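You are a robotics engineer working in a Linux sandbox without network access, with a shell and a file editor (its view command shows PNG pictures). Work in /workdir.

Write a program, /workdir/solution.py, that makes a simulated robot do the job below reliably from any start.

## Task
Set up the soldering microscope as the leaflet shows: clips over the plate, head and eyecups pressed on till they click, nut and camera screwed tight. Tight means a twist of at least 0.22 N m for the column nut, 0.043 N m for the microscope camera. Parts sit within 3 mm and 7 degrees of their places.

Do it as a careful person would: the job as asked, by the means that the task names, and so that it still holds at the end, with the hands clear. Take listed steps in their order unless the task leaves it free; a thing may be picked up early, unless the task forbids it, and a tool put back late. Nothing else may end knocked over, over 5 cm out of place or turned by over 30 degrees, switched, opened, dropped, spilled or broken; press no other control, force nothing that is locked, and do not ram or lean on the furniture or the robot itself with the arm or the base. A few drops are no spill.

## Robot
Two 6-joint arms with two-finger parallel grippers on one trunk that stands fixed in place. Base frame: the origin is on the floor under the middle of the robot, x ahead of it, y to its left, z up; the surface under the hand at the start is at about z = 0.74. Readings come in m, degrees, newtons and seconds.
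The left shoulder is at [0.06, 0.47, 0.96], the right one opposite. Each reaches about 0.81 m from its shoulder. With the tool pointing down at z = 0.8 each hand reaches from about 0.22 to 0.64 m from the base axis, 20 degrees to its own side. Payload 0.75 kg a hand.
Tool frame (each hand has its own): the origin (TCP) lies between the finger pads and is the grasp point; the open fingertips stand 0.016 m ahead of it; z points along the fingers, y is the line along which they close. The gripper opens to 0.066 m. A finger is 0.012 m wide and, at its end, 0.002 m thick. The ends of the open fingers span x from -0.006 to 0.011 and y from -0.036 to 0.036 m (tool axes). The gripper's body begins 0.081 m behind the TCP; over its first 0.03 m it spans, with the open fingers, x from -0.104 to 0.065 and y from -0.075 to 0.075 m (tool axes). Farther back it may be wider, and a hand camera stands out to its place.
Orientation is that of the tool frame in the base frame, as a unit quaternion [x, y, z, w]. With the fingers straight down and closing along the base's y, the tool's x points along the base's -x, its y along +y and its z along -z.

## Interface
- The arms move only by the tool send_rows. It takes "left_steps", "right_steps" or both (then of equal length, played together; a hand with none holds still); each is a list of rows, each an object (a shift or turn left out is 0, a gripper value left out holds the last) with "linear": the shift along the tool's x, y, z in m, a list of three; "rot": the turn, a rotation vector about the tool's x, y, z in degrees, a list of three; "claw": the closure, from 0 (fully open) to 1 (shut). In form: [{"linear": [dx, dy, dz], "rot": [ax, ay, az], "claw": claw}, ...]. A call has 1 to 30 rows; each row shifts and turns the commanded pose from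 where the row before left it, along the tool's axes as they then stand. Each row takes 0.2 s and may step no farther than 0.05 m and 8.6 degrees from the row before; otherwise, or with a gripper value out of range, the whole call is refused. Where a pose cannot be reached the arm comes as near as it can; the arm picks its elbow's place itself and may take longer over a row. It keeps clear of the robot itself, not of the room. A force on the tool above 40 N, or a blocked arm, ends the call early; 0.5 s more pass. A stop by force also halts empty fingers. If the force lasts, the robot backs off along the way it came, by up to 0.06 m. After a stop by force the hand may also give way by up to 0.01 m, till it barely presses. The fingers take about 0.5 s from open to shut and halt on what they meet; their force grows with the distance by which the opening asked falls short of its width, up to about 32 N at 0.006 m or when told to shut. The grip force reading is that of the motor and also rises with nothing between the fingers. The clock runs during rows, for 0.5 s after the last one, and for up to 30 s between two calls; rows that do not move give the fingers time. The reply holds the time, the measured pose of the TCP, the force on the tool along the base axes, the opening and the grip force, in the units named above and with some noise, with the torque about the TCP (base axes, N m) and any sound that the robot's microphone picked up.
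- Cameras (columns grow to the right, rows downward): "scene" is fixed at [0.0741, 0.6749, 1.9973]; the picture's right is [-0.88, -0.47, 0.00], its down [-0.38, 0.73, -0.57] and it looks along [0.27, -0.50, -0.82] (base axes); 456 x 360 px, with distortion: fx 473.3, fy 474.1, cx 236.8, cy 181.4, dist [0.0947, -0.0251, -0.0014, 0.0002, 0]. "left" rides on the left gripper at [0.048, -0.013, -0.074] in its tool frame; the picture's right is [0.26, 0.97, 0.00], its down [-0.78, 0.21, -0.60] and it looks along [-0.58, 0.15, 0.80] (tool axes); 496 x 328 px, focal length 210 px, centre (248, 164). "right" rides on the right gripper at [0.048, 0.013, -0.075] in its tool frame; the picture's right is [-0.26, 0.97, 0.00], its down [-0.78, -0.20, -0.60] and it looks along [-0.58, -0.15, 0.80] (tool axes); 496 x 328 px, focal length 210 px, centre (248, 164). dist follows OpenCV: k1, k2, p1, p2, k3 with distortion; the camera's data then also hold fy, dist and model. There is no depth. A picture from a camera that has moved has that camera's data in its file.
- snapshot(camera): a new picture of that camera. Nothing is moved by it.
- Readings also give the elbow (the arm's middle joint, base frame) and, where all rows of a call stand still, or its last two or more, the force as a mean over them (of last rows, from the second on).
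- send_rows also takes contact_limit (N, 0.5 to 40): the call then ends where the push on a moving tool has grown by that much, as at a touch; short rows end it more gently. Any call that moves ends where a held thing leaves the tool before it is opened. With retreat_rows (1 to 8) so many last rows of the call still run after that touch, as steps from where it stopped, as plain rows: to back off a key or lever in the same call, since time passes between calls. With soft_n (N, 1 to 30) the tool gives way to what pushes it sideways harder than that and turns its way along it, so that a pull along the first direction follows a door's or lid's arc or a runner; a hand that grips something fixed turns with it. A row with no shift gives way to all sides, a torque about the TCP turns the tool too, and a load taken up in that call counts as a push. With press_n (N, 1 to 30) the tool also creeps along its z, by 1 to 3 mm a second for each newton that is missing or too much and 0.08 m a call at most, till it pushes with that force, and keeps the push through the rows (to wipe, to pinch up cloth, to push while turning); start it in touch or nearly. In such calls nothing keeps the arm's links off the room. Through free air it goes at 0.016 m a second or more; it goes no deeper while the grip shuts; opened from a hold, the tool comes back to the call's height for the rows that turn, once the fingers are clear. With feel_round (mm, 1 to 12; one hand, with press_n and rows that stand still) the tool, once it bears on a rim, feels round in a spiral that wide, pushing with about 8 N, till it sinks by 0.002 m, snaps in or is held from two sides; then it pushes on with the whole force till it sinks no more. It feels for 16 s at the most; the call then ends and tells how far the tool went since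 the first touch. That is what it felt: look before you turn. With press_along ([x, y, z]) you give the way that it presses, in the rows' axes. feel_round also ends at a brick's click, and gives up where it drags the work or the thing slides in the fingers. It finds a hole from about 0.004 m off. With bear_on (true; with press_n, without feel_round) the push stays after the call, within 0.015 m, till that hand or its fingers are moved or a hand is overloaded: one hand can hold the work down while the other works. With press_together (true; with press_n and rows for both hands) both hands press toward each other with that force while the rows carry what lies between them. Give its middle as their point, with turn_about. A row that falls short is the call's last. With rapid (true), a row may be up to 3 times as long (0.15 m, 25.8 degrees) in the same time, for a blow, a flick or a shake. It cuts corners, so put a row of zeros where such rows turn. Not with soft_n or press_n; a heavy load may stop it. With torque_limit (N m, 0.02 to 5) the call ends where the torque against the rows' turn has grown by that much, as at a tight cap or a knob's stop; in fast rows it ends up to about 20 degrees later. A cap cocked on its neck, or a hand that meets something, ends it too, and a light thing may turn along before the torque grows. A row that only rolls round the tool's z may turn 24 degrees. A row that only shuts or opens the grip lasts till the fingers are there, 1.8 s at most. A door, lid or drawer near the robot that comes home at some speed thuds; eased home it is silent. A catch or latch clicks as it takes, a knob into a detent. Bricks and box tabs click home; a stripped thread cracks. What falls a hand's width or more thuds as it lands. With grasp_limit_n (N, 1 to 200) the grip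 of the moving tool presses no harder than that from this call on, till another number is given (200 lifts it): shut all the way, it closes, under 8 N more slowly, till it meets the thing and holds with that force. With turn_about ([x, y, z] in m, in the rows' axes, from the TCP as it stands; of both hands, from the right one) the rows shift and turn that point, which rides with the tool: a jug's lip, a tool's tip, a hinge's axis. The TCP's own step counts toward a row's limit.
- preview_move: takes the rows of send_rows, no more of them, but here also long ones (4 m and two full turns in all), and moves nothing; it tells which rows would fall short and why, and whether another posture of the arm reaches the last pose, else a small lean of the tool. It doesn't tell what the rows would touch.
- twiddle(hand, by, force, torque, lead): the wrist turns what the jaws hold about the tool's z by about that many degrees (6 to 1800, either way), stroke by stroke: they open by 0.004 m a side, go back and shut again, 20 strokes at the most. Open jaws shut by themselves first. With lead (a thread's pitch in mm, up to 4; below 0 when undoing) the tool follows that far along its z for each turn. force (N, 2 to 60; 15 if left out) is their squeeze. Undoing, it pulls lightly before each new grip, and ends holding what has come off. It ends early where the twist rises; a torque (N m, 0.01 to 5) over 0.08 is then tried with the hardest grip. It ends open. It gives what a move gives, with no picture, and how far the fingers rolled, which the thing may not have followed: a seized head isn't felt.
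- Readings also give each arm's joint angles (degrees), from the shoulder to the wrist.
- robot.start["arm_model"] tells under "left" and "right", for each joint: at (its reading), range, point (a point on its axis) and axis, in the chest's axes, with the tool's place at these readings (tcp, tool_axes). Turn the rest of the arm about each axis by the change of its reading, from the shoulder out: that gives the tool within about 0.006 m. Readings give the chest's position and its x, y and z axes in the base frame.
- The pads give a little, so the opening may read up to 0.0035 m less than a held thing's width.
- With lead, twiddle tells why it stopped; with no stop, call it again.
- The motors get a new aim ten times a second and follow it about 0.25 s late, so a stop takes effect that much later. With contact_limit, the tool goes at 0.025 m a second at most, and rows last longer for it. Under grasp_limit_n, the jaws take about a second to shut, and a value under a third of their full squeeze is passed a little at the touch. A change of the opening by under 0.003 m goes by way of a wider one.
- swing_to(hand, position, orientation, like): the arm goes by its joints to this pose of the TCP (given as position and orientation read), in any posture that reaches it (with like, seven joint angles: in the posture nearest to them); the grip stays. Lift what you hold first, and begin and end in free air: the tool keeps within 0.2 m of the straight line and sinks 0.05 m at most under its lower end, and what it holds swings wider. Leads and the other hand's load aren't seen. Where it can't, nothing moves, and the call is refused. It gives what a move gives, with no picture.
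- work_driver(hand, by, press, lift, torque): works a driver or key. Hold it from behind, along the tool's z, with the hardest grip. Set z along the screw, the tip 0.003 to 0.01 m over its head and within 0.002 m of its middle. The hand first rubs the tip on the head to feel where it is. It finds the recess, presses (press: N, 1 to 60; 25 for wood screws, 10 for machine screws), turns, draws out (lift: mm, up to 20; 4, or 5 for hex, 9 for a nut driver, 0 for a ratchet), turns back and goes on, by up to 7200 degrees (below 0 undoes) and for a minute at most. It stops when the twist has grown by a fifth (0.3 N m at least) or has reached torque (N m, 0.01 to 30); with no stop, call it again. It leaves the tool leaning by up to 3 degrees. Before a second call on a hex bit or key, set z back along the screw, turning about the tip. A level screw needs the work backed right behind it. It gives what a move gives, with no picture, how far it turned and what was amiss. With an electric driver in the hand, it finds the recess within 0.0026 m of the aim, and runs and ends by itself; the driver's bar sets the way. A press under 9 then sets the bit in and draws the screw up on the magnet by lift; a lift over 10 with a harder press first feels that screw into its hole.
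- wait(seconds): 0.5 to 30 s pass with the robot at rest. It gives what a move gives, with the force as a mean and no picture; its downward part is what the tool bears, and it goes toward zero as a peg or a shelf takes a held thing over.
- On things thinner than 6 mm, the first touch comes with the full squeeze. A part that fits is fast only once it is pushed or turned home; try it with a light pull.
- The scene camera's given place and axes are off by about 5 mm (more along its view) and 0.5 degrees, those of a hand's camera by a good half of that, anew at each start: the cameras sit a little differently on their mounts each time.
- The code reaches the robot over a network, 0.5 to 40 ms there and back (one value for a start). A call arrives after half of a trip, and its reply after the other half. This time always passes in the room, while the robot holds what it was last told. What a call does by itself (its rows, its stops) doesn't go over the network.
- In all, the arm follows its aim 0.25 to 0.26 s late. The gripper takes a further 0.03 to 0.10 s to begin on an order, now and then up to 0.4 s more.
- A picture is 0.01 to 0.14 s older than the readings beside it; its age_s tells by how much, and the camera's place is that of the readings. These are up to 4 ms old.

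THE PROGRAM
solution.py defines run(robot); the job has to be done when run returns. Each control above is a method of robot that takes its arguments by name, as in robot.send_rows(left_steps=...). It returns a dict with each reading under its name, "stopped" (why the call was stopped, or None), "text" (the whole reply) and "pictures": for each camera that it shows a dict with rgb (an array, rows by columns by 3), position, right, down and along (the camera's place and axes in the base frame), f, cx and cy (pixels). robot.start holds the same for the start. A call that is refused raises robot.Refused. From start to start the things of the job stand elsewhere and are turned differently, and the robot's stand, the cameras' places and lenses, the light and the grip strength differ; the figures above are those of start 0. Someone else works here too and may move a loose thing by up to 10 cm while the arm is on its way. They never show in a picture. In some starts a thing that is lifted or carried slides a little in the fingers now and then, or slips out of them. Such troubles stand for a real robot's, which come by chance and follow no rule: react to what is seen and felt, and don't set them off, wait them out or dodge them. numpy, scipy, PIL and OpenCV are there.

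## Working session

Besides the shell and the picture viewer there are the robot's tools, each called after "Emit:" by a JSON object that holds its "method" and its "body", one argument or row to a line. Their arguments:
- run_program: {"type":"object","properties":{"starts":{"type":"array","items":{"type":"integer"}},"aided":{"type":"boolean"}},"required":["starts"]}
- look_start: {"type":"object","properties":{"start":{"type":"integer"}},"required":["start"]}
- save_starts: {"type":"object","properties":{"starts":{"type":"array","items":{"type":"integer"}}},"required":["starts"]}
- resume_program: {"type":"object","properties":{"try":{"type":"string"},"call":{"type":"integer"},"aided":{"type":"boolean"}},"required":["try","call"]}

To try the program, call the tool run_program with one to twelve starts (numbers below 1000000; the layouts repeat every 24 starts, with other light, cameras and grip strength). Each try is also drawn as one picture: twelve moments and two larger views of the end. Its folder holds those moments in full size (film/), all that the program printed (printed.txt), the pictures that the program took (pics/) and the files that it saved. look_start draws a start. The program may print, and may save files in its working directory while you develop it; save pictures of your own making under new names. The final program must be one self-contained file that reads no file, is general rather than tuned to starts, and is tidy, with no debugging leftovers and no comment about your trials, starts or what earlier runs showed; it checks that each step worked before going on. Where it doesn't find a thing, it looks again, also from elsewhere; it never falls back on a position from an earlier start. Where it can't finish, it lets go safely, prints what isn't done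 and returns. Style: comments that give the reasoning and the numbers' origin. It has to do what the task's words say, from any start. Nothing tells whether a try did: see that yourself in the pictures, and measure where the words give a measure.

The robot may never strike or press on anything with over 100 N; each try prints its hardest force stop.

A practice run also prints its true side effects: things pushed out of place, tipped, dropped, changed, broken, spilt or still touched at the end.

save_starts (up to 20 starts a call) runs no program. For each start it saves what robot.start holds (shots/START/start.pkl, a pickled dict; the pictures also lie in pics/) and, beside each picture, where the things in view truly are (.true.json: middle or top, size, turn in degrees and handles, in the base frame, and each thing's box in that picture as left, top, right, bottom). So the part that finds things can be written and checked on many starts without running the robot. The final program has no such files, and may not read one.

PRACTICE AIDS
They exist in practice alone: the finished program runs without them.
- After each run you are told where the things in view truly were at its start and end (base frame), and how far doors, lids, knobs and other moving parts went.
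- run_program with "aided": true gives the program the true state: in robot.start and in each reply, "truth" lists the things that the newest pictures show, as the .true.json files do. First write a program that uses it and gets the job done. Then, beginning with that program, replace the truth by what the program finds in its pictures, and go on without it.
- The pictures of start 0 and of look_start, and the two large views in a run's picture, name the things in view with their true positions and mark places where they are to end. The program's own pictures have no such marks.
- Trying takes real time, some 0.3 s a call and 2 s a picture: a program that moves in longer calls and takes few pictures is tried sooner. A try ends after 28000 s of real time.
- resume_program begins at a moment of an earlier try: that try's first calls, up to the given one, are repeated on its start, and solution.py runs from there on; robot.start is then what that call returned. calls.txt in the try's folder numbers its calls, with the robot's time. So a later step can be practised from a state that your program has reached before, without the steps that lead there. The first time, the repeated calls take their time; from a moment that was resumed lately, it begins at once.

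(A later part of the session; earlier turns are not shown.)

Emit:
{"method": "run_program", "body": {
  "starts": [150,168,169,171,172,173,174,175,176,177,178,179]
}}

```text
start 150: the program ran to its end; ended at 1717 s after 1154 calls; force stops 0; side effects: none; picture: runs/070_start150/film.png
truly, at the start (base frame, m): stage plate middle [0.273, 0.169, 0.753], turned -74.0 degrees; stage clip middle [0.414, 0.305, 0.753], turned -43.0 degrees; stage clip middle [0.272, 0.347, 0.753], turned -74.0 degrees; long spacer middle [0.382, 0.121, 0.785], turned -175.0 degrees; focus arm middle [0.444, 0.236, 0.773], turned -90.0 degrees; red collar middle [0.583, 0.074, 0.746], turned 117.0 degrees; ring light middle [0.398, 0.394, 0.76], turned 82.0 degrees; zoom body middle [0.631, -0.132, 0.766], turned -89.0 degrees; eyepiece middle [0.336, -0.361, 0.773], turned -171.0 degrees; eyepiece middle [0.274, -0.347, 0.773], turned -10.0 degrees; camera adapter middle [0.316, -0.157, 0.776], turned 133.0 degrees; column nut middle [0.526, 0.355, 0.756], turned -83.0 degrees; microscope head middle [0.452, -0.324, 0.784], turned 119.0 degrees; eyecup middle [0.678, -0.176, 0.748], turned 97.0 degrees; eyecup middle [0.259, -0.134, 0.756], turned -122.0 degrees; microscope camera middle [0.341, -0.303, 0.769], turned 28.0 degrees
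truly, at the end (base frame, m): stage plate middle [0.352, 0.003, 0.773], turned -43.0 degrees; stage clip middle [0.369, 0.036, 0.776], turned -26.0 degrees; stage clip middle [0.368, -0.031, 0.776], turned -153.0 degrees; long spacer middle [0.457, 0.002, 0.819], turned -180.0 degrees; focus arm middle [0.399, 0.003, 0.882], turned -91.0 degrees; red collar middle [0.457, 0.002, 0.913], turned -91.0 degrees; ring light middle [0.351, 0.004, 0.865], turned 28.0 degrees; zoom body middle [0.357, 0.004, 0.891], turned -93.0 degrees; eyepiece middle [0.316, -0.026, 0.996], turned -139.0 degrees; eyepiece middle [0.317, 0.036, 0.996], turned 44.0 degrees; camera adapter middle [0.362, 0.004, 0.994], turned 15.0 degrees; column nut middle [0.457, 0.002, 0.927], turned 177.0 degrees; microscope head middle [0.342, 0.005, 0.964], turned -91.0 degrees; eyecup middle [0.304, 0.036, 1.019], turned -138.0 degrees; eyecup middle [0.303, -0.025, 1.019], turned -53.0 degrees; microscope camera middle [0.362, 0.004, 1.038], turned 93.0 degrees
Trying again: the stage clip slipped out of the fingers.
Trying again: the stage clip sticks.
Trying again: the stage clip is not where it was.
Trying again: the right arm was stopped: stopped (right hand): the held thing left the tool; the commanded pose is now the measured one.
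Trying again: the camera adapter is not where it was.
The microscope is set up.

start 168: the program ran to its end; ended at 1405 s after 988 calls; force stops 0; side effects: none; picture: runs/070_start168/film.png
truly, at the start (base frame, m): stage plate middle [0.343, 0.288, 0.751], turned -151.0 degrees; stage clip middle [0.363, 0.128, 0.753], turned -27.0 degrees; stage clip middle [0.338, 0.194, 0.753], turned 12.0 degrees; long spacer middle [0.519, 0.232, 0.785], turned 133.0 degrees; focus arm middle [0.494, 0.136, 0.773], turned -90.0 degrees; red collar middle [0.325, 0.052, 0.754], turned -173.0 degrees; ring light middle [0.438, 0.267, 0.762], turned -144.0 degrees; zoom body middle [0.636, -0.149, 0.785], turned -61.0 degrees; eyepiece middle [0.414, -0.236, 0.773], turned -5.0 degrees; eyepiece middle [0.417, -0.599, 0.755], turned -38.0 degrees; camera adapter middle [0.394, -0.298, 0.776], turned -173.0 degrees; column nut middle [0.471, 0.387, 0.748], turned 69.0 degrees; microscope head middle [0.54, -0.407, 0.784], turned -126.0 degrees; eyecup middle [0.659, -0.234, 0.748], turned 129.0 degrees; eyecup middle [0.649, -0.354, 0.748], turned -164.0 degrees; microscope camera middle [0.437, -0.412, 0.769], turned 77.0 degrees
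truly, at the end (base frame, m): stage plate middle [0.402, -0.099, 0.773], turned 55.0 degrees; stage clip middle [0.419, -0.065, 0.776], turned -26.0 degrees; stage clip middle [0.419, -0.132, 0.776], turned -153.0 degrees; long spacer middle [0.507, -0.098, 0.819], turned 90.0 degrees; focus arm middle [0.449, -0.098, 0.882], turned -90.0 degrees; red collar middle [0.507, -0.099, 0.913], turned 90.0 degrees; ring light middle [0.403, -0.098, 0.865], turned -121.0 degrees; zoom body middle [0.409, -0.099, 0.891], turned -90.0 degrees; eyepiece middle [0.367, -0.069, 0.996], turned 43.0 degrees; eyepiece middle [0.369, -0.13, 0.996], turned 105.0 degrees; camera adapter middle [0.413, -0.098, 0.994], turned -17.0 degrees; column nut middle [0.507, -0.098, 0.927], turned -92.0 degrees; microscope head middle [0.394, -0.099, 0.964], turned -88.0 degrees; eyecup middle [0.356, -0.131, 1.019], turned -102.0 degrees; eyecup middle [0.354, -0.069, 1.019], turned -38.0 degrees; microscope camera middle [0.413, -0.098, 1.038], turned -89.0 degrees
Trying again: the stage plate does not go in.
Trying again: the fingers do not get round the focus arm.
The microscope is set up.

start 169: the program ran to its end; ended at 1329 s after 913 calls; force stops 0; side effects: none; picture: runs/070_start169/film.png
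truly, at the start (base frame, m): stage plate middle [0.232, 0.245, 0.753], turned -33.0 degrees; stage clip middle [0.424, 0.498, 0.745], turned -155.0 degrees; stage clip middle [0.242, 0.367, 0.753], turned 44.0 degrees; long spacer middle [0.477, 0.178, 0.785], turned -9.0 degrees; focus arm middle [0.394, 0.286, 0.773], turned -90.0 degrees; red collar middle [0.311, 0.21, 0.754], turned 102.0 degrees; ring light middle [0.252, 0.43, 0.762], turned 162.0 degrees; zoom body middle [0.533, 0.01, 0.785], turned -167.0 degrees; eyepiece middle [0.372, -0.28, 0.773], turned -45.0 degrees; eyepiece middle [0.336, -0.097, 0.773], turned -67.0 degrees; camera adapter middle [0.209, -0.163, 0.776], turned 75.0 degrees; column nut middle [0.329, 0.467, 0.748], turned 105.0 degrees; microscope head middle [0.465, -0.25, 0.784], turned 145.0 degrees; eyecup middle [0.306, -0.336, 0.754], turned 135.0 degrees; eyecup middle [0.229, -0.275, 0.756], turned 87.0 degrees; microscope camera middle [0.616, -0.073, 0.761], turned -125.0 degrees
truly, at the end (base frame, m): stage plate middle [0.302, 0.051, 0.773], turned 75.0 degrees; stage clip middle [0.319, 0.085, 0.776], turned -26.0 degrees; long spacer middle [0.407, 0.051, 0.819], turned 0.0 degrees; focus arm middle [0.349, 0.051, 0.882], turned -91.0 degrees; red collar middle [0.407, 0.051, 0.913], turned 89.0 degrees; ring light middle [0.302, 0.052, 0.865], turned 127.0 degrees; zoom body middle [0.308, 0.052, 0.891], turned -93.0 degrees; eyepiece middle [0.266, 0.024, 0.996], turned 14.0 degrees; eyepiece middle [0.269, 0.086, 0.996], turned -55.0 degrees; camera adapter middle [0.312, 0.052, 0.994], turned -13.0 degrees; column nut middle [0.407, 0.051, 0.927], turned -139.0 degrees; microscope head middle [0.293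, 0.053, 0.964], turned -93.0 degrees; eyecup middle [0.256, 0.086, 1.019], turned -33.0 degrees; eyecup middle [0.253, 0.025, 1.019], turned 29.0 degrees; microscope camera middle [0.312, 0.052, 1.038], turned -89.0 degrees; folded teal t-shirt middle [0.372, 0.831, 0.769], turned -89.0 degrees
Trying again: the fingers do not get round the column nut.
The microscope is set up.

start 171: the program ran to its end; ended at 1299 s after 907 calls; force stops 0; side effects: none; picture: runs/070_start171/film.png
truly, at the start (base frame, m): stage plate middle [0.287, 0.394, 0.751], turned 132.0 degrees; stage clip middle [0.304, 0.256, 0.763], turned -90.0 degrees; stage clip middle [0.293, 0.313, 0.753], turned -26.0 degrees; long spacer middle [0.29, 0.111, 0.785], turned 89.0 degrees; focus arm middle [0.444, 0.236, 0.773], turned -90.0 degrees; red collar middle [0.3, 0.171, 0.754], turned 31.0 degrees; ring light middle [0.419, 0.363, 0.762], turned -42.0 degrees; zoom body middle [0.609, -0.074, 0.785], turned -105.0 degrees; eyepiece middle [0.31, -0.24, 0.773], turned 94.0 degrees; eyepiece middle [0.279, -0.35, 0.773], turned -47.0 degrees; camera adapter middle [0.336, -0.356, 0.776], turned -179.0 degrees; column nut middle [0.427, 0.151, 0.756], turned -59.0 degrees; microscope head middle [0.438, -0.405, 0.779], turned -3.0 degrees; eyecup middle [0.668, -0.25, 0.748], turned 178.0 degrees; eyecup middle [0.682, -0.17, 0.748], turned 162.0 degrees; microscope camera middle [0.389, -0.262, 0.769], turned 26.0 degrees
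truly, at the end (base frame, m): long spacer middle [0.457, 0.002, 0.819], turned 89.0 degrees; focus arm middle [0.399, 0.003, 0.882], turned -91.0 degrees; red collar middle [0.457, 0.001, 0.913], turned 89.0 degrees; eyepiece middle [0.318, 0.036, 0.996], turned 122.0 degrees; eyepiece middle [0.317, -0.026, 0.996], turned -8.0 degrees; camera adapter middle [0.362, 0.004, 0.994], turned 36.0 degrees; column nut middle [0.457, 0.002, 0.927], turned 176.0 degrees; microscope head middle [0.343, 0.004, 0.964], turned -91.0 degrees; eyecup middle [0.305, 0.036, 1.019], turned -53.0 degrees; eyecup middle [0.303, -0.026, 1.019], turned -85.0 degrees; microscope camera middle [0.362, 0.004, 1.038], turned 91.0 degrees
The microscope is set up.

start 172: the program ran to its end; ended at 1365 s after 949 calls; force stops 0; side effects: none; picture: runs/070_start172/film.png
truly, at the start (base frame, m): stage plate middle [0.279, 0.387, 0.752], turned 43.0 degrees; stage clip middle [0.268, 0.168, 0.753], turned -15.0 degrees; stage clip middle [0.381, 0.129, 0.753], turned 30.0 degrees; long spacer middle [0.58, 0.046, 0.777], turned -122.0 degrees; focus arm middle [0.444, 0.236, 0.773], turned -90.0 degrees; red collar middle [0.25, -0.08, 0.754], turned -7.0 degrees; ring light middle [0.388, 0.318, 0.762], turned 5.0 degrees; zoom body middle [0.47, -0.225, 0.793], turned -49.0 degrees; eyepiece middle [0.387, -0.125, 0.773], turned -165.0 degrees; eyepiece middle [0.508, -0.368, 0.773], turned 32.0 degrees; camera adapter middle [0.65, -0.042, 0.768], turned 120.0 degrees; column nut middle [0.468, 0.419, 0.748], turned -165.0 degrees; microscope head middle [0.275, -0.363, 0.784], turned 178.0 degrees; eyecup middle [0.37, -0.24, 0.756], turned -93.0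 degrees; microscope camera middle [0.396, -0.427, 0.76], turned 84.0 degrees; microscope stand middle [0.392, 0.001, 0.84], turned -90.0 degrees
truly, at the end (base frame, m): stage plate middle [0.353, 0.002, 0.773], turned 58.0 degrees; stage clip middle [0.369, 0.036, 0.776], turned -29.0 degrees; long spacer middle [0.458, 0.002, 0.819], turned -90.0 degrees; focus arm middle [0.4, 0.002, 0.882], turned -91.0 degrees; red collar middle [0.458, 0.002, 0.913], turned 179.0 degrees; ring light middle [0.352, 0.003, 0.865], turned -20.0 degrees; zoom body middle [0.358, 0.003, 0.891], turned -92.0 degrees; eyepiece middle [0.317, -0.027, 0.996], turned -89.0 degrees; eyepiece middle [0.319, 0.035, 0.996], turned 106.0 degrees; camera adapter middle [0.362, 0.003, 0.994], turned 0.0 degrees; column nut middle [0.458, 0.002, 0.927], turned -166.0 degrees; microscope head middle [0.343, 0.004, 0.964], turned -91.0 degrees; eyecup middle [0.306, 0.035, 1.019], turned -102.0 degrees; eyecup middle [0.304, -0.027, 1.019], turned -69.0 degrees; microscope camera middle [0.362, 0.003, 1.038], turned -88.0 degrees
The microscope is set up.

start 173: the program ran to its end; ended at 1573 s after 1059 calls; force stops 0; side effects: none; picture: runs/070_start173/film.png
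truly, at the start (base frame, m): stage plate middle [0.397, 0.344, 0.753], turned -57.0 degrees; stage clip middle [0.514, 0.421, 0.745], turned 70.0 degrees; stage clip middle [0.248, 0.356, 0.752], turned 11.0 degrees; long spacer middle [0.315, 0.373, 0.785], turned -23.0 degrees; focus arm middle [0.618, 0.023, 0.769], turned 83.0 degrees; red collar middle [0.376, 0.115, 0.754], turned 163.0 degrees; ring light middle [0.487, 0.231, 0.762], turned 117.0 degrees; zoom body middle [0.663, -0.166, 0.785], turned -179.0 degrees; eyepiece middle [0.292, 0.136, 0.773], turned 55.0 degrees; eyepiece middle [0.446, -0.321, 0.773], turned 34.0 degrees; camera adapter middle [0.317, -0.323, 0.776], turned -6.0 degrees; column nut middle [0.474, 0.31, 0.756], turned -17.0 degrees; microscope head middle [0.563, -0.326, 0.78], turned -166.0 degrees; eyecup middle [0.352, -0.179, 0.756], turned 92.0 degrees; eyecup middle [0.33, -0.391, 0.752], turned -58.0 degrees; microscope camera middle [0.41, -0.22, 0.769], turned -38.0 degrees
truly, at the end (base frame, m): focus arm middle [0.4, 0.003, 0.882], turned -90.0 degrees; red collar middle [0.458, 0.002, 0.913], turned 179.0 degrees; ring light middle [0.353, 0.003, 0.865], turned 98.0 degrees; zoom body middle [0.359, 0.003, 0.891], turned -92.0 degrees; eyepiece middle [0.32, 0.036, 0.996], turned 4.0 degrees; eyepiece middle [0.317, -0.026, 0.996], turned 81.0 degrees; camera adapter middle [0.363, 0.003, 0.994], turned 169.0 degrees; column nut middle [0.458, 0.002, 0.927], turned 132.0 degrees; microscope head middle [0.344, 0.004, 0.964], turned -93.0 degrees; eyecup middle [0.307, 0.036, 1.019], turned -6.0 degrees; eyecup middle [0.304, -0.025, 1.019], turned 61.0 degrees; microscope camera middle [0.363, 0.003,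 1.038], turned -90.0 degrees
Trying again: the fingers missed the stage plate.
Trying again: the fingers missed the focus arm.
Trying again: the focus arm is not where it was.
Trying again: the fingers do not get round the microscope head.
The microscope is set up.

start 174: the program ran to its end; ended at 1497 s after 1026 calls; force stops 0; side effects: none; picture: runs/070_start174/film.png
truly, at the start (base frame, m): stage plate middle [0.273, 0.169, 0.753], turned -74.0 degrees; stage clip middle [0.414, 0.305, 0.753], turned -43.0 degrees; stage clip middle [0.272, 0.347, 0.753], turned -74.0 degrees; long spacer middle [0.382, 0.121, 0.785], turned -175.0 degrees; focus arm middle [0.444, 0.236, 0.773], turned -90.0 degrees; red collar middle [0.583, 0.074, 0.746], turned 117.0 degrees; ring light middle [0.398, 0.394, 0.76], turned 82.0 degrees; zoom body middle [0.631, -0.132, 0.766], turned -89.0 degrees; eyepiece middle [0.336, -0.361, 0.773], turned -171.0 degrees; eyepiece middle [0.274, -0.347, 0.773], turned -10.0 degrees; camera adapter middle [0.316, -0.157, 0.776], turned 133.0 degrees; column nut middle [0.526, 0.355, 0.756], turned -83.0 degrees; microscope head middle [0.452, -0.324, 0.784], turned 119.0 degrees; eyecup middle [0.678, -0.176, 0.748], turned 97.0 degrees; eyecup middle [0.259, -0.134, 0.756], turned -122.0 degrees; microscope camera middle [0.341, -0.303, 0.769], turned 28.0 degrees
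truly, at the end (base frame, m): stage plate middle [0.352, 0.002, 0.773], turned 13.0 degrees; stage clip middle [0.368, 0.036, 0.776], turned -29.0 degrees; stage clip middle [0.369, -0.031, 0.776], turned -154.0 degrees; long spacer middle [0.457, 0.002, 0.819], turned 180.0 degrees; focus arm middle [0.399, 0.003, 0.882], turned -91.0 degrees; red collar middle [0.457, 0.002, 0.913], turned -91.0 degrees; ring light middle [0.351, 0.004, 0.865], turned 28.0 degrees; zoom body middle [0.357, 0.004, 0.891], turned -92.0 degrees; eyepiece middle [0.316, -0.026, 0.996], turned -141.0 degrees; eyepiece middle [0.317, 0.036, 0.996], turned 49.0 degrees; camera adapter middle [0.361, 0.004, 0.994], turned -137.0 degrees; column nut middle [0.457, 0.002, 0.927], turned 159.0 degrees; microscope head middle [0.342, 0.005, 0.964], turned -91.0 degrees; eyecup middle [0.303, -0.026, 1.019], turned -116.0 degrees; eyecup middle [0.304, 0.036, 1.019], turned -115.0 degrees; microscope camera middle [0.361, 0.004, 1.038], turned 91.0 degrees
Trying again: the fingers do not get round the stage clip.
Trying again: the fingers do not get round the column nut.
Trying again: the eyepiece is not where it was.
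The microscope is set up.

start 175: the program ran to its end; ended at 1373 s after 975 calls; force stops 0; side effects: none; picture: runs/070_start175/film.png
truly, at the start (base frame, m): stage plate middle [0.352, 0.211, 0.753], turned -90.0 degrees; stage clip middle [0.493, 0.195, 0.753], turned -65.0 degrees; stage clip middle [0.497, 0.434, 0.747], turned -132.0 degrees; long spacer middle [0.555, 0.163, 0.785], turned -171.0 degrees; focus arm middle [0.494, 0.286, 0.773], turned -90.0 degrees; red collar middle [0.417, 0.204, 0.754], turned -71.0 degrees; ring light middle [0.371, 0.413, 0.762], turned -83.0 degrees; zoom body middle [0.475, -0.113, 0.793], turned -58.0 degrees; eyepiece middle [0.306, -0.09, 0.773], turned 86.0 degrees; eyepiece middle [0.363, -0.17, 0.773], turned 54.0 degrees; camera adapter middle [0.301, -0.245, 0.776], turned -157.0 degrees; column nut middle [0.483, 0.384, 0.756], turned -90.0 degrees; microscope head middle [0.604, -0.249, 0.78], turned 67.0 degrees; eyecup middle [0.634, -0.122, 0.748], turned 150.0 degrees; eyecup middle [0.442, -0.219, 0.756], turned -36.0 degrees; microscope camera middle [0.449, -0.299, 0.769], turned -1.0 degrees
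truly, at the end (base frame, m): stage plate middle [0.402, 0.051, 0.773], turned -114.0 degrees; stage clip middle [0.419, 0.085, 0.776], turned -27.0 degrees; stage clip middle [0.42, 0.018, 0.776], turned -155.0 degrees; long spacer middle [0.508, 0.052, 0.819], turned -91.0 degrees; focus arm middle [0.45, 0.052, 0.882], turned -91.0 degrees; red collar middle [0.508, 0.051, 0.913], turned -1.0 degrees; ring light middle [0.401, 0.054, 0.865], turned -121.0 degrees; zoom body middle [0.408, 0.054, 0.891], turned -93.0 degrees; eyepiece middle [0.37, 0.087, 0.996], turned -7.0 degrees; eyepiece middle [0.365, 0.026, 0.996], turned -156.0 degrees; camera adapter middle [0.412, 0.053, 0.994], turned 60.0 degrees; column nut middle [0.507, 0.051, 0.927], turned 146.0 degrees; microscope head middle [0.393, 0.055, 0.964], turned -94.0 degrees; eyecup middle [0.352, 0.027, 1.019], turned -88.0 degrees; eyecup middle [0.357, 0.088, 1.019], turned 67.0 degrees; microscope camera middle [0.412, 0.053, 1.038], turned -89.0 degrees
Trying again: the right arm was stopped: stopped in row 8 (right hand): the held thing left the tool; the commanded pose is now the measured one.
The microscope is set up.

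start 176: the program ran to its end; ended at 1433 s after 966 calls; force stops 0; side effects: none; picture: runs/070_start176/film.png
truly, at the start (base frame, m): stage plate middle [0.236, 0.276, 0.753], turned 178.0 degrees; stage clip middle [0.446, 0.538, 0.75], turned -89.0 degrees; stage clip middle [0.371, 0.58, 0.745], turned 115.0 degrees; long spacer middle [0.51, 0.125, 0.777], turned -152.0 degrees; focus arm middle [0.394, 0.386, 0.773], turned -90.0 degrees; red collar middle [0.525, 0.006, 0.746], turned -173.0 degrees; ring light middle [0.239, 0.416, 0.762], turned -130.0 degrees; zoom body middle [0.324, -0.171, 0.793], turned 91.0 degrees; eyepiece middle [0.214, -0.018, 0.773], turned 132.0 degrees; eyepiece middle [0.249, -0.25, 0.765], turned -177.0 degrees; camera adapter middle [0.263, -0.098, 0.776], turned 118.0 degrees; column nut middle [0.259, 0.518, 0.756], turned 24.0 degrees; microscope head middle [0.372, -0.086, 0.784], turned 172.0 degrees; eyecup middle [0.357, 0.269, 0.756], turned 141.0 degrees; eyecup middle [0.234, -0.18, 0.756], turned 157.0 degrees; microscope camera middle [0.459, -0.225, 0.769], turned 49.0 degrees
truly, at the end (base frame, m): stage plate middle [0.303, 0.15, 0.773], turned -77.0 degrees; stage clip middle [0.321, 0.184, 0.776], turned -26.0 degrees; long spacer middle [0.408, 0.15, 0.819], turned -91.0 degrees; focus arm middle [0.35, 0.151, 0.882], turned -91.0 degrees; red collar middle [0.408, 0.15, 0.913], turned -91.0 degrees; ring light middle [0.303, 0.153, 0.865], turned -151.0 degrees; zoom body middle [0.309, 0.152, 0.891], turned -94.0 degrees; eyepiece middle [0.268, 0.183, 0.996], turned 104.0 degrees; eyepiece middle [0.269, 0.121, 0.996], turned 157.0 degrees; camera adapter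 middle [0.314, 0.153, 0.994], turned 94.0 degrees; column nut middle [0.408, 0.15, 0.927], turned -138.0 degrees; microscope head middle [0.294, 0.153, 0.964], turned -89.0 degrees; eyecup middle [0.255, 0.183, 1.019], turned 22.0 degrees; eyecup middle [0.256, 0.121, 1.019], turned 115.0 degrees; microscope camera middle [0.313, 0.153, 1.038], turned 90.0 degrees
The microscope is set up.

start 177: the program ran to its end; ended at 2038 s after 1424 calls; force stops 0; side effects: none; picture: runs/070_start177/film.png
truly, at the start (base frame, m): stage plate middle [0.32, 0.216, 0.753], turned 93.0 degrees; stage clip middle [0.261, 0.13, 0.753], turned -94.0 degrees; stage clip middle [0.515, 0.468, 0.745], turned 95.0 degrees; long spacer middle [0.468, 0.17, 0.785], turned 166.0 degrees; focus arm middle [0.444, 0.286, 0.773], turned -90.0 degrees; red collar middle [0.4, 0.187, 0.754], turned -154.0 degrees; ring light middle [0.303, 0.49, 0.754], turned -147.0 degrees; zoom body middle [0.605, 0.014, 0.785], turned -46.0 degrees; eyepiece middle [0.523, -0.307, 0.773], turned 89.0 degrees; camera adapter middle [0.432, -0.085, 0.776], turned 168.0 degrees; column nut middle [0.493, 0.41, 0.756], turned -116.0 degrees; microscope head middle [0.649, -0.214, 0.776], turned -162.0 degrees; eyecup middle [0.483, -0.148, 0.756], turned -118.0 degrees; eyecup middle [0.641, -0.076, 0.748], turned -69.0 degrees; microscope camera middle [0.469, -0.238, 0.769], turned 2.0 degrees; microscope stand middle [0.392, 0.051, 0.84], turned -90.0 degrees
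truly, at the end (base frame, m): stage plate middle [0.354, 0.051, 0.773], turned 77.0 degrees; stage clip middle [0.371, 0.085, 0.776], turned -27.0 degrees; stage clip middle [0.371, 0.018, 0.776], turned -154.0 degrees; long spacer middle [0.459, 0.051, 0.819], turned -91.0 degrees; focus arm middle [0.401, 0.052, 0.882], turned -91.0 degrees; red collar middle [0.459, 0.051, 0.913], turned -1.0 degrees; ring light middle [0.353, 0.052, 0.865], turned 179.0 degrees; zoom body middle [0.358, 0.05, 0.891], turned -117.0 degrees; eyepiece middle [0.318, 0.022, 0.996], turned 154.0 degrees; eyepiece middle [0.318, 0.083, 0.996], turned -132.0 degrees; camera adapter middle [0.363, 0.052, 0.994], turned -92.0 degrees; column nut middle [0.459, 0.051, 0.927], turned 132.0 degrees; microscope head middle [0.343, 0.053, 0.964], turned -90.0 degrees; eyecup middle [0.305, 0.021, 1.019], turned -125.0 degrees; eyecup middle [0.305, 0.083, 1.019], turned 37.0 degrees; microscope camera middle [0.363, 0.052, 1.038], turned 91.0 degrees
Trying again: something has been put beside the stage clip.
Trying again: the microscope head does not click.
Trying again: the microscope head does not click.
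Trying again: the microscope head does not click.
Trying again: the microscope head does not click.
Trying again: the microscope head does not click.
Trying again: as it is held, the microscope head cannot be put there.
Trying again: something bars the way to the microscope camera.
The microscope is set up.

start 178: the program ran to its end; ended at 1583 s after 1079 calls; force stops 0; side effects: none; picture: runs/070_start178/film.png
truly, at the start (base frame, m): stage plate middle [0.265, -0.037, 0.753], turned -173.0 degrees; stage clip middle [0.29, 0.065, 0.753], turned -2.0 degrees; stage clip middle [0.485, -0.072, 0.753], turned 154.0 degrees; long spacer middle [0.378, 0.258, 0.777], turned 98.0 degrees; focus arm middle [0.444, 0.036, 0.773], turned -90.0 degrees; red collar middle [0.275, 0.221, 0.746], turned 173.0 degrees; ring light middle [0.387, -0.057, 0.762], turned 144.0 degrees; zoom body middle [0.326, -0.428, 0.793], turned -62.0 degrees; eyepiece middle [0.274, -0.546, 0.773], turned 25.0 degrees; eyepiece middle [0.551, -0.197, 0.765], turned 157.0 degrees; camera adapter middle [0.561, -0.495, 0.768], turned -162.0 degrees; column nut middle [0.488, 0.149, 0.756], turned -176.0 degrees; microscope head middle [0.382, -0.591, 0.782], turned 94.0 degrees; eyecup middle [0.604, -0.353, 0.748], turned -12.0 degrees; eyecup middle [0.487, -0.572, 0.756], turned 151.0 degrees; microscope camera middle [0.484, -0.473, 0.769], turned 153.0 degrees
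truly, at the end (base frame, m): stage plate middle [0.351, -0.198, 0.773], turned -179.0 degrees; stage clip middle [0.368, -0.164, 0.776], turned -30.0 degrees; stage clip middle [0.368, -0.232, 0.776], turned -153.0 degrees; long spacer middle [0.457, -0.199, 0.819], turned -91.0 degrees; focus arm middle [0.399, -0.198, 0.882], turned -91.0 degrees; red collar middle [0.457, -0.199, 0.913], turned -1.0 degrees; ring light middle [0.351, -0.196, 0.865], turned 119.0 degrees; zoom body middle [0.357, -0.196, 0.891], turned -93.0 degrees; eyepiece middle [0.318, -0.164, 0.996], turned 106.0 degrees; eyepiece middle [0.316, -0.226, 0.996], turned -122.0 degrees; camera adapter middle [0.361, -0.197, 0.994], turned -78.0 degrees; column nut middle [0.457, -0.199, 0.927], turned 6.0 degrees; microscope head middle [0.342, -0.196, 0.964], turned -92.0 degrees; eyecup middle [0.305, -0.164, 1.019], turned 91.0 degrees; eyecup middle [0.303, -0.225, 1.019], turned -156.0 degrees; microscope camera middle [0.361, -0.197, 1.038], turned -89.0 degrees
Trying again: something has been put beside the stage clip.
Trying again: the right arm was stopped: stopped in row 10 (right hand): the held thing left the tool; the commanded pose is now the measured one.
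The microscope is set up.

start 179: the program ran to its end; ended at 1354 s after 951 calls; force stops 0; side effects: none; picture: runs/070_start179/film.png
truly, at the start (base frame, m): stage plate middle [0.547, 0.198, 0.753], turned 116.0 degrees; stage clip middle [0.293, 0.035, 0.747], turned -47.0 degrees; stage clip middle [0.361, 0.211, 0.753], turned -13.0 degrees; long spacer middle [0.537, 0.417, 0.785], turned 59.0 degrees; focus arm middle [0.494, 0.286, 0.773], turned -90.0 degrees; red collar middle [0.31, 0.282, 0.754], turned 119.0 degrees; ring light middle [0.452, 0.376, 0.762], turned -90.0 degrees; zoom body middle [0.667, -0.051, 0.785], turned 15.0 degrees; eyepiece middle [0.401, -0.221, 0.773], turned -100.0 degrees; eyepiece middle [0.58, -0.319, 0.773], turned -79.0 degrees; camera adapter middle [0.424, -0.085, 0.776], turned -116.0 degrees; column nut middle [0.389, 0.478, 0.748], turned 165.0 degrees; microscope head middle [0.616, -0.173, 0.776], turned -141.0 degrees; eyecup middle [0.476, -0.087, 0.756], turned 5.0 degrees; eyecup middle [0.62, 0.066, 0.748], turned 162.0 degrees; microscope camera middle [0.348, -0.328, 0.769], turned 34.0 degrees
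truly, at the end (base frame, m): stage plate middle [0.404, 0.05, 0.773], turned 125.0 degrees; stage clip middle [0.42, 0.017, 0.776], turned -155.0 degrees; stage clip middle [0.42, 0.084, 0.776], turned -27.0 degrees; long spacer middle [0.508, 0.05, 0.819], turned -90.0 degrees; focus arm middle [0.45, 0.05, 0.882], turned -91.0 degrees; red collar middle [0.508, 0.05, 0.913], turned -91.0 degrees; ring light middle [0.402, 0.051, 0.865], turned -120.0 degrees; zoom body middle [0.408, 0.051, 0.891], turned -92.0 degrees; eyepiece middle [0.369, 0.083, 0.996], turned -12.0 degrees; eyepiece middle [0.367, 0.021, 0.996], turned 23.0 degrees; camera adapter middle [0.413, 0.051, 0.994], turned 136.0 degrees; column nut middle [0.508, 0.05, 0.927], turned -145.0 degrees; microscope head middle [0.393, 0.051, 0.964], turned -92.0 degrees; eyecup middle [0.354, 0.021, 1.019], turned 102.0 degrees; eyecup middle [0.356, 0.083, 1.019], turned 117.0 degrees; microscope camera middle [0.413, 0.051, 1.038], turned 87.0 degrees
The microscope is set up.
```

```bash
cd /workdir && cp solution.py good_070.py && cp -r src src_070 && ls && ls -d */070* 2>/dev/null; cat pp.py; cat lastpics.py
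```

```text
__pycache__
an.py
ba0.py
ba1.py
ba2.py
ba_state0.pkl
ba_state1.pkl
ba_state2.pkl
ba_state3.pkl
bluepics.py
build.sh
cams.pkl
chk_kin.py
crop.py
crops.py
dbg.py
dbg_common.py
dims.json
e.py
e1.py
e2.py
e3.py
e4.py
e5.py
e6.py
ed.py
est.py
geo.py
go.sh
good_060.py
good_066.py
good_070.py
held_clip.pkl
held_rest.pkl
lastpics.py
lg.sh
lib.py
lib0.py
lib1.py
loadsv.py
mkheld.py
o1.txt
o2.txt
off.py
old
pics
plot.py
pp.py
rect.py
res.sh
rs.py
runs
shapes_t.py
shots
solution.py
src
src_060
src_062
src_066
src_070
start0
strange.pkl
stuck.py
sv
t1.py
t10.py
t11.py
t12.py
t13.py
t14.py
t15.py
t16.py
t17.py
t18.py
t19.py
t2.py
t20.py
t21.py
t22.py
t23.py
t24.py
t25.py
t26.py
t27.py
t28.py
t29.py
t29b.py
t3.py
t30.py
t31.py
t32.py
t33.py
t34.py
t35.py
t36.py
t37.py
t38.py
t39.py
t4.py
t40.py
t41.py
t42.py
t43.py
t44.py
t45.py
t46.py
t47.py
t48.py
t49.py
t5.py
t50.py
t51.py
t52.py
t53.py
t54.py
t55.py
t56.py
t57.py
t58.py
t59.py
t6.py
t60.py
t61.py
t62.py
t63.py
t64.py
t65.py
t66.py
t7.py
t70.py
t71.py
t72.py
t73.py
t74.py
t75.py
t8.py
t80.py
t81.py
t82.py
t83.py
t84.py
t85.py
t9.py
t90.py
t91.py
t92.py
t93.py
t94.py
t95.py
t96.py
t97.py
tr.py
tw_057.pkl
tw_059.pkl
v
vh.py
view.py
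views.py
vo.py
x1.py
x2.py
x3.py
x4.py
x5.py
x6.py
x9.py
runs/070_start150
runs/070_start168
runs/070_start169
runs/070_start171
runs/070_start172
runs/070_start173
runs/070_start174
runs/070_start175
runs/070_start176
runs/070_start177
runs/070_start178
runs/070_start179
import sys,glob,cv2,numpy as np,os
r=sys.argv[1]
ims=[]
for n in sys.argv[2:]:
    f=glob.glob(f'runs/{r}/pics/{int(n):03d}_*.png')[0]
    a=cv2.imread(f); cv2.putText(a,os.path.basename(f),(5,20),0,.6,(0,255,255),2); ims.append(a)
while len(ims)%4: ims.append(ims[-1]*0)
a=np.vstack([np.hstack(ims[i:i+4]) for i in range(0,len(ims),4)])
cv2.imwrite('v/b.jpg',(255*(a/255.)**.7).astype('u1'))
import sys,glob,cv2,numpy as np,os
rows=[]
for r in sys.argv[1:]:
    fs=sorted(glob.glob(f'runs/{r}/pics/*.png'),key=lambda s:int(os.path.basename(s).split('_')[0]))
    fl=sorted(glob.glob(f'runs/{r}/film/*.png'))
    ims=[]
    for f in fl[-3:-1]:
        a=cv2.imread(f); h,w=a.shape[:2]
        a=a[int(h*.28):int(h*.72),int(w*.36):int(w*.86)]
        ims.append(cv2.resize(a,(496,328),interpolation=cv2.INTER_CUBIC))
    for f in (fs[-4],fs[-1]): ims.append(cv2.imread(f))
    rows.append(np.hstack(ims))
a=np.vstack(rows); a=(255*(a/255.)**.7).astype('u1')
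cv2.imwrite('v/a.jpg',a)
```

```bash
cd /workdir && cat runs/070_start177/printed.txt | head -80; wc -l runs/070_start177/calls.txt; ls runs/070_start177; ls runs/070_start177/pics | grep png | wc -l; cat src/m_job*
```

```text
Trying again: something has been put beside the stage clip.
Trying again: the microscope head does not click.
Trying again: the microscope head does not click.
Trying again: the microscope head does not click.
Trying again: the microscope head does not click.
Trying again: the microscope head does not click.
Trying again: as it is held, the microscope head cannot be put there.
Trying again: something bars the way to the microscope camera.
The microscope is set up.
1424 runs/070_start177/calls.txt
calls.txt
film
film.png
pics
printed.txt
solution.py
408


# ---------------------------------------------------------------- the job

class Missing(Trouble):
    """A search of the whole bench has not found a part."""


MISHAPS = (Trouble, ValueError)                 # a picture with nothing in it can leave a fit without a solution
ASKEW = 2                                       # degrees by which the head may be off; the key under it has 3 more of play


class Job:
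    def __init__(self, robot):
        self.robot, self.rng, self.troubled = robot, np.random.default_rng(0), False
        self.scene = scene = Scene(np.round(robot.start["chest position"], 2))
        scene.arms = [Arm(robot, side, scene) for side in ("left", "right")]

    def survey(self):
        """Finds stand and parts; a part that is missed now is sought when its turn comes."""
        for last in (False, False, True):
            try:
                return find_parts(self.scene.kit, first_survey(self.robot, self.scene, self.rng), self.scene, self.rng, 4)
            except MISHAPS as trouble:
                if last:
                    raise
                print(f"Looking again: {trouble}.")

    def found_in_seat(self, part):
        """A part that was lost at its seat may have stayed in it, or on its rim."""
        scene, last, results = self.scene, part.T, []
        turned = turn(EZ, heading((inv(part.seat) @ last)[:, 0]))
        tried = [last] + [part.seat @ shift(z=height) @ turned for height in (0, part.short or 6 * MM, min(part.entry, 25 * MM))]
        scene.parts.append(part)
        views = tour(scene, plan_survey(scene.arms, scene, apply(tried[1], part.skin[::16]), [], 3, (0.16, 0.24), self.rng))
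        for part.T in tried:
            doubt = information(part.T, 2, (5, 5, 10), part.T[:3, :3] @ part.shape.middle)
            results.append((fit(views, scene.things, {part: doubt}, (), (7, 4, 2, 2))[part][0], part.T))
        share, part.T = max(results, key=lambda result: result[0])
        if share < 0.45:
            scene.parts.remove(part)
            part.T = last
            return False
        if part.shape is CAMERA:
            find_ring(part, views, scene)
        aside, up, tilt, _ = part.offset()
        if part.tight and aside < 2.5 * MM and tilt < 5 and -2 * MM < up < part.short + 2.5 * MM:
            part.settle(up)                     # its thread may have caught, so it is not lifted again
        return True

    def seek(self, part):
        """Looks for a part round the place where it was last seen, then over the whole bench."""
        scene, spots = self.scene, bench_spots(self.scene)
        near = spots[np.linalg.norm((spots - part.middle)[:, :2], axis=1) < 0.14]
        for arm in scene.arms:
            if arm.opening < arm.WIDEST - 3 * MM:
                arm.grip(arm.WIDEST)
        aside, up, _, _ = part.offset()
        if aside < 25 * MM and -10 * MM < up < part.entry + 40 * MM and self.found_in_seat(part):
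            return
        for places, count, rounds in ((near, 5, 2), (spots, 16, 4)):
            if len(places):
                views = tour(scene, plan_survey(scene.arms, scene, places, [], count, (0.2, 0.32), self.rng))
                if find_parts([part], views, scene, self.rng, rounds):
                    return
        raise Missing(f"the {part.name} is nowhere to be seen")

    def look_into(self, spot):
        """Finds out which of the parts that lay within 10 cm of a spot has come there."""
        scene = self.scene
        scene.looked_into.append(spot)
        near = [part for part in scene.parts if not part.mounted and np.linalg.norm((part.middle - spot)[:2]) < 0.13 + part.shape.radius]
        places = np.vstack([spot + grid((-.03, .03), (-.03, .03), [.02]), *[part.middle for part in near]])
        views = tour(scene, plan_survey(scene.arms, scene, places, [], 6, (0.2, 0.32), self.rng))
        find_parts(near + [part for part in scene.kit if part not in scene.parts], views, scene, self.rng, 3)

    def put(self, arm, site, final):
        """Takes the held part to its seat or to a rest, lets go and checks where it stays."""
        part, placing = arm.held, Placing(arm, site, final)
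        for other in self.scene.parts:          # handling one clip may swing the other
            other.done &= not other.shape is part.shape is CLIP
        if not (final and part.caught):
            placing.approach()
        if final and part.catch:
            placing.click()
        else:
            if site.exact:
                placing.enter()
            placing.lower()
        withdraw(arm)
        if not final:
            locate(arm, part)
        elif is_seated(arm, part):
            part.done = not (part.tight or part.shape in POINTERS or part.catch and abs(part.offset()[3]) > ASKEW)
        else:
            raise Trouble(f"the {part.name} is not in its place")

    def set_down(self, arm):
        """Frees a hand. What sticks in its catch is left there; what reaches no rest goes straight down, if the bench is free there."""
        part = arm.held
        if part.caught or arm.retried > 6 and sink(arm):
            withdraw(arm)
        else:
            self.put(arm, release_site(self.scene, arm, self.rng), False)
        forget(self.scene, part)

    def carry_out(self, move, shunned):
        shunned.append((move.arm, move.grasp))
        move.part.T, move.arm.bound_for_seat = move.part.T @ move.taken, move.final
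        take(self.scene.use(move.arm), move.part, move.grasp)
        self.put(move.arm, move.target, move.final)

    def check_catch(self, part, shunned):
        """Looks from several sides at a part that was pressed on. The head turns stiffly on its catch, so if it is askew,
        it is grasped anew and straightened. Each go makes the test milder, up to what the key's play leaves of the 7 degrees."""
        scene = self.scene
        scene.parts = [other for other in scene.parts if other is not part]
        if not (self.found_in_seat(part) and part.offset()[0] < 5 * MM):
            raise Trouble(f"the {part.name} was pressed on, but is not in its place")
        part.settle()
        part.done = abs(part.offset()[3]) < min(ASKEW + len(shunned) / 3, 2 * ASKEW)
        if not part.done:
            move = Move(lying_at(scene, part), seat_of(scene, part), scene.arms, shunned)
            if move.cost == np.inf:
                raise NoWay(f"no hand can straighten the {part.name}")
            move.final = True
            part.fasten(None)
            self.carry_out(move, shunned)

    def step(self, part, plan, shunned):
        """Does the next thing that a part needs, whatever state it is in. Returns whether the plan asks for no more."""
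        scene = self.scene
        arm = next((arm for arm in scene.arms if arm.held is not None), None)
        if part.clicked or part.catch and part.mounted:
            self.check_catch(part, shunned)
        elif arm is not None:
            # After a mishap the same hold gets one more try; then the part is set down and looked at afresh.
            arm.retried += 1
            if arm.held is part and arm.retried == 1 and arm.bound_for_seat:
                self.put(arm, seat_of(scene, part), True)
            else:
                self.set_down(arm)
        elif scene.unexplained:
            self.look_into(scene.unexplained.pop())
        elif part.mounted and part.tight:
            screw_home(scene, part)
        elif part.mounted:
            part.done = points_right(min(scene.arms, key=lambda arm: arm.parked), part, self.rng)
        elif part not in scene.parts:
            self.seek(part)
        else:
            move = plan(scene, part, self.rng, shunned)
            if move is None:
                return True
            self.carry_out(move, shunned)
            shunned.clear()
        return part.done

    def recover(self):
        """Brings both hands into free air, and finds out whether they still hold what they did."""
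        scene = self.scene
        for arm in sorted(scene.arms, key=lambda arm: arm.opening < 35 * MM):
            if arm.held is not None and not arm.held.clicked:
                arm.call(self.robot.wait, seconds=1)
                try:
                    check_hold(arm, {}, 2)
                    lift_clear(arm)
                except Lost:
                    arm.grip(arm.WIDEST / 2)
            elif arm.engaged is not None:
                withdraw(arm)

    def look_again(self, part):
        """After repeated mishaps nothing is taken for granted: the stand may have slid, and a loose part is sought anew."""
        scene, stand = self.scene, self.scene.stand
        if any(arm.held is not None for arm in scene.arms):
            return
        views = tour(scene, plan_survey(scene.arms, scene, apply(stand.T, grid((-.09, .09), (-.07, .07), [.02])), [], 4,
                                        (0.26, 0.33), self.rng))
        for view in views:
            view.arm.expect(view)
        find_stand(scene, views, scene.things)
        if part in scene.parts and not part.mounted:
            forget(scene, part)

    def pursue(self, part, plan, steps):
        """Works on a part for so many steps at most. Each mishap is followed by a fresh start from what is seen."""
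        shunned, mishaps = [], 0
        while steps > 0:
            steps -= 1
            try:
                if self.troubled:
                    self.recover()
                    if mishaps and mishaps % 3 == 0:
                        self.look_again(part)
                self.troubled = False
                if self.step(part, plan, shunned):
                    return
            except MISHAPS as trouble:
                self.troubled, mishaps = True, mishaps + 1
                steps -= 6 * isinstance(trouble, Missing)           # such a search takes as long as seven other steps
                print(f"Trying again: {trouble}.")

    def assemble(self):
        for part in self.scene.parts[:]:
            self.pursue(part, fetching, 6)
        for _ in range(len(self.scene.kit) + 8):            # a clip's turn may come more than once
            for part in [part for part in self.scene.kit if not part.done][:1]:
                self.pursue(part, next_move, 30)
                if not part.done:
                    raise Trouble(f"the {part.name} cannot be brought to its place")

    def leave(self):
        """Lets go of everything where it can stay, and takes the hands clear, far out to the sides."""
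        for arm in self.scene.arms:
            arm.parking[0] *= 3
        for _ in range(8):
            try:
                self.recover()
                for arm in self.scene.arms:
                    if arm.held is not None:
                        arm.retried += 1
                        self.set_down(arm)
                return self.scene.use(None)
            except MISHAPS as trouble:
                print(f"While leaving: {trouble}.")


def run(robot):
    job = Job(robot)
    try:
        job.survey()
        job.assemble()
    except MISHAPS as trouble:
        print(f"Giving up: {trouble}.")
    job.leave()
    left = [part.name for part in job.scene.kit if not part.done]
    print("Not done: " + ", ".join(left) + "." if left else "The microscope is set up.")
```

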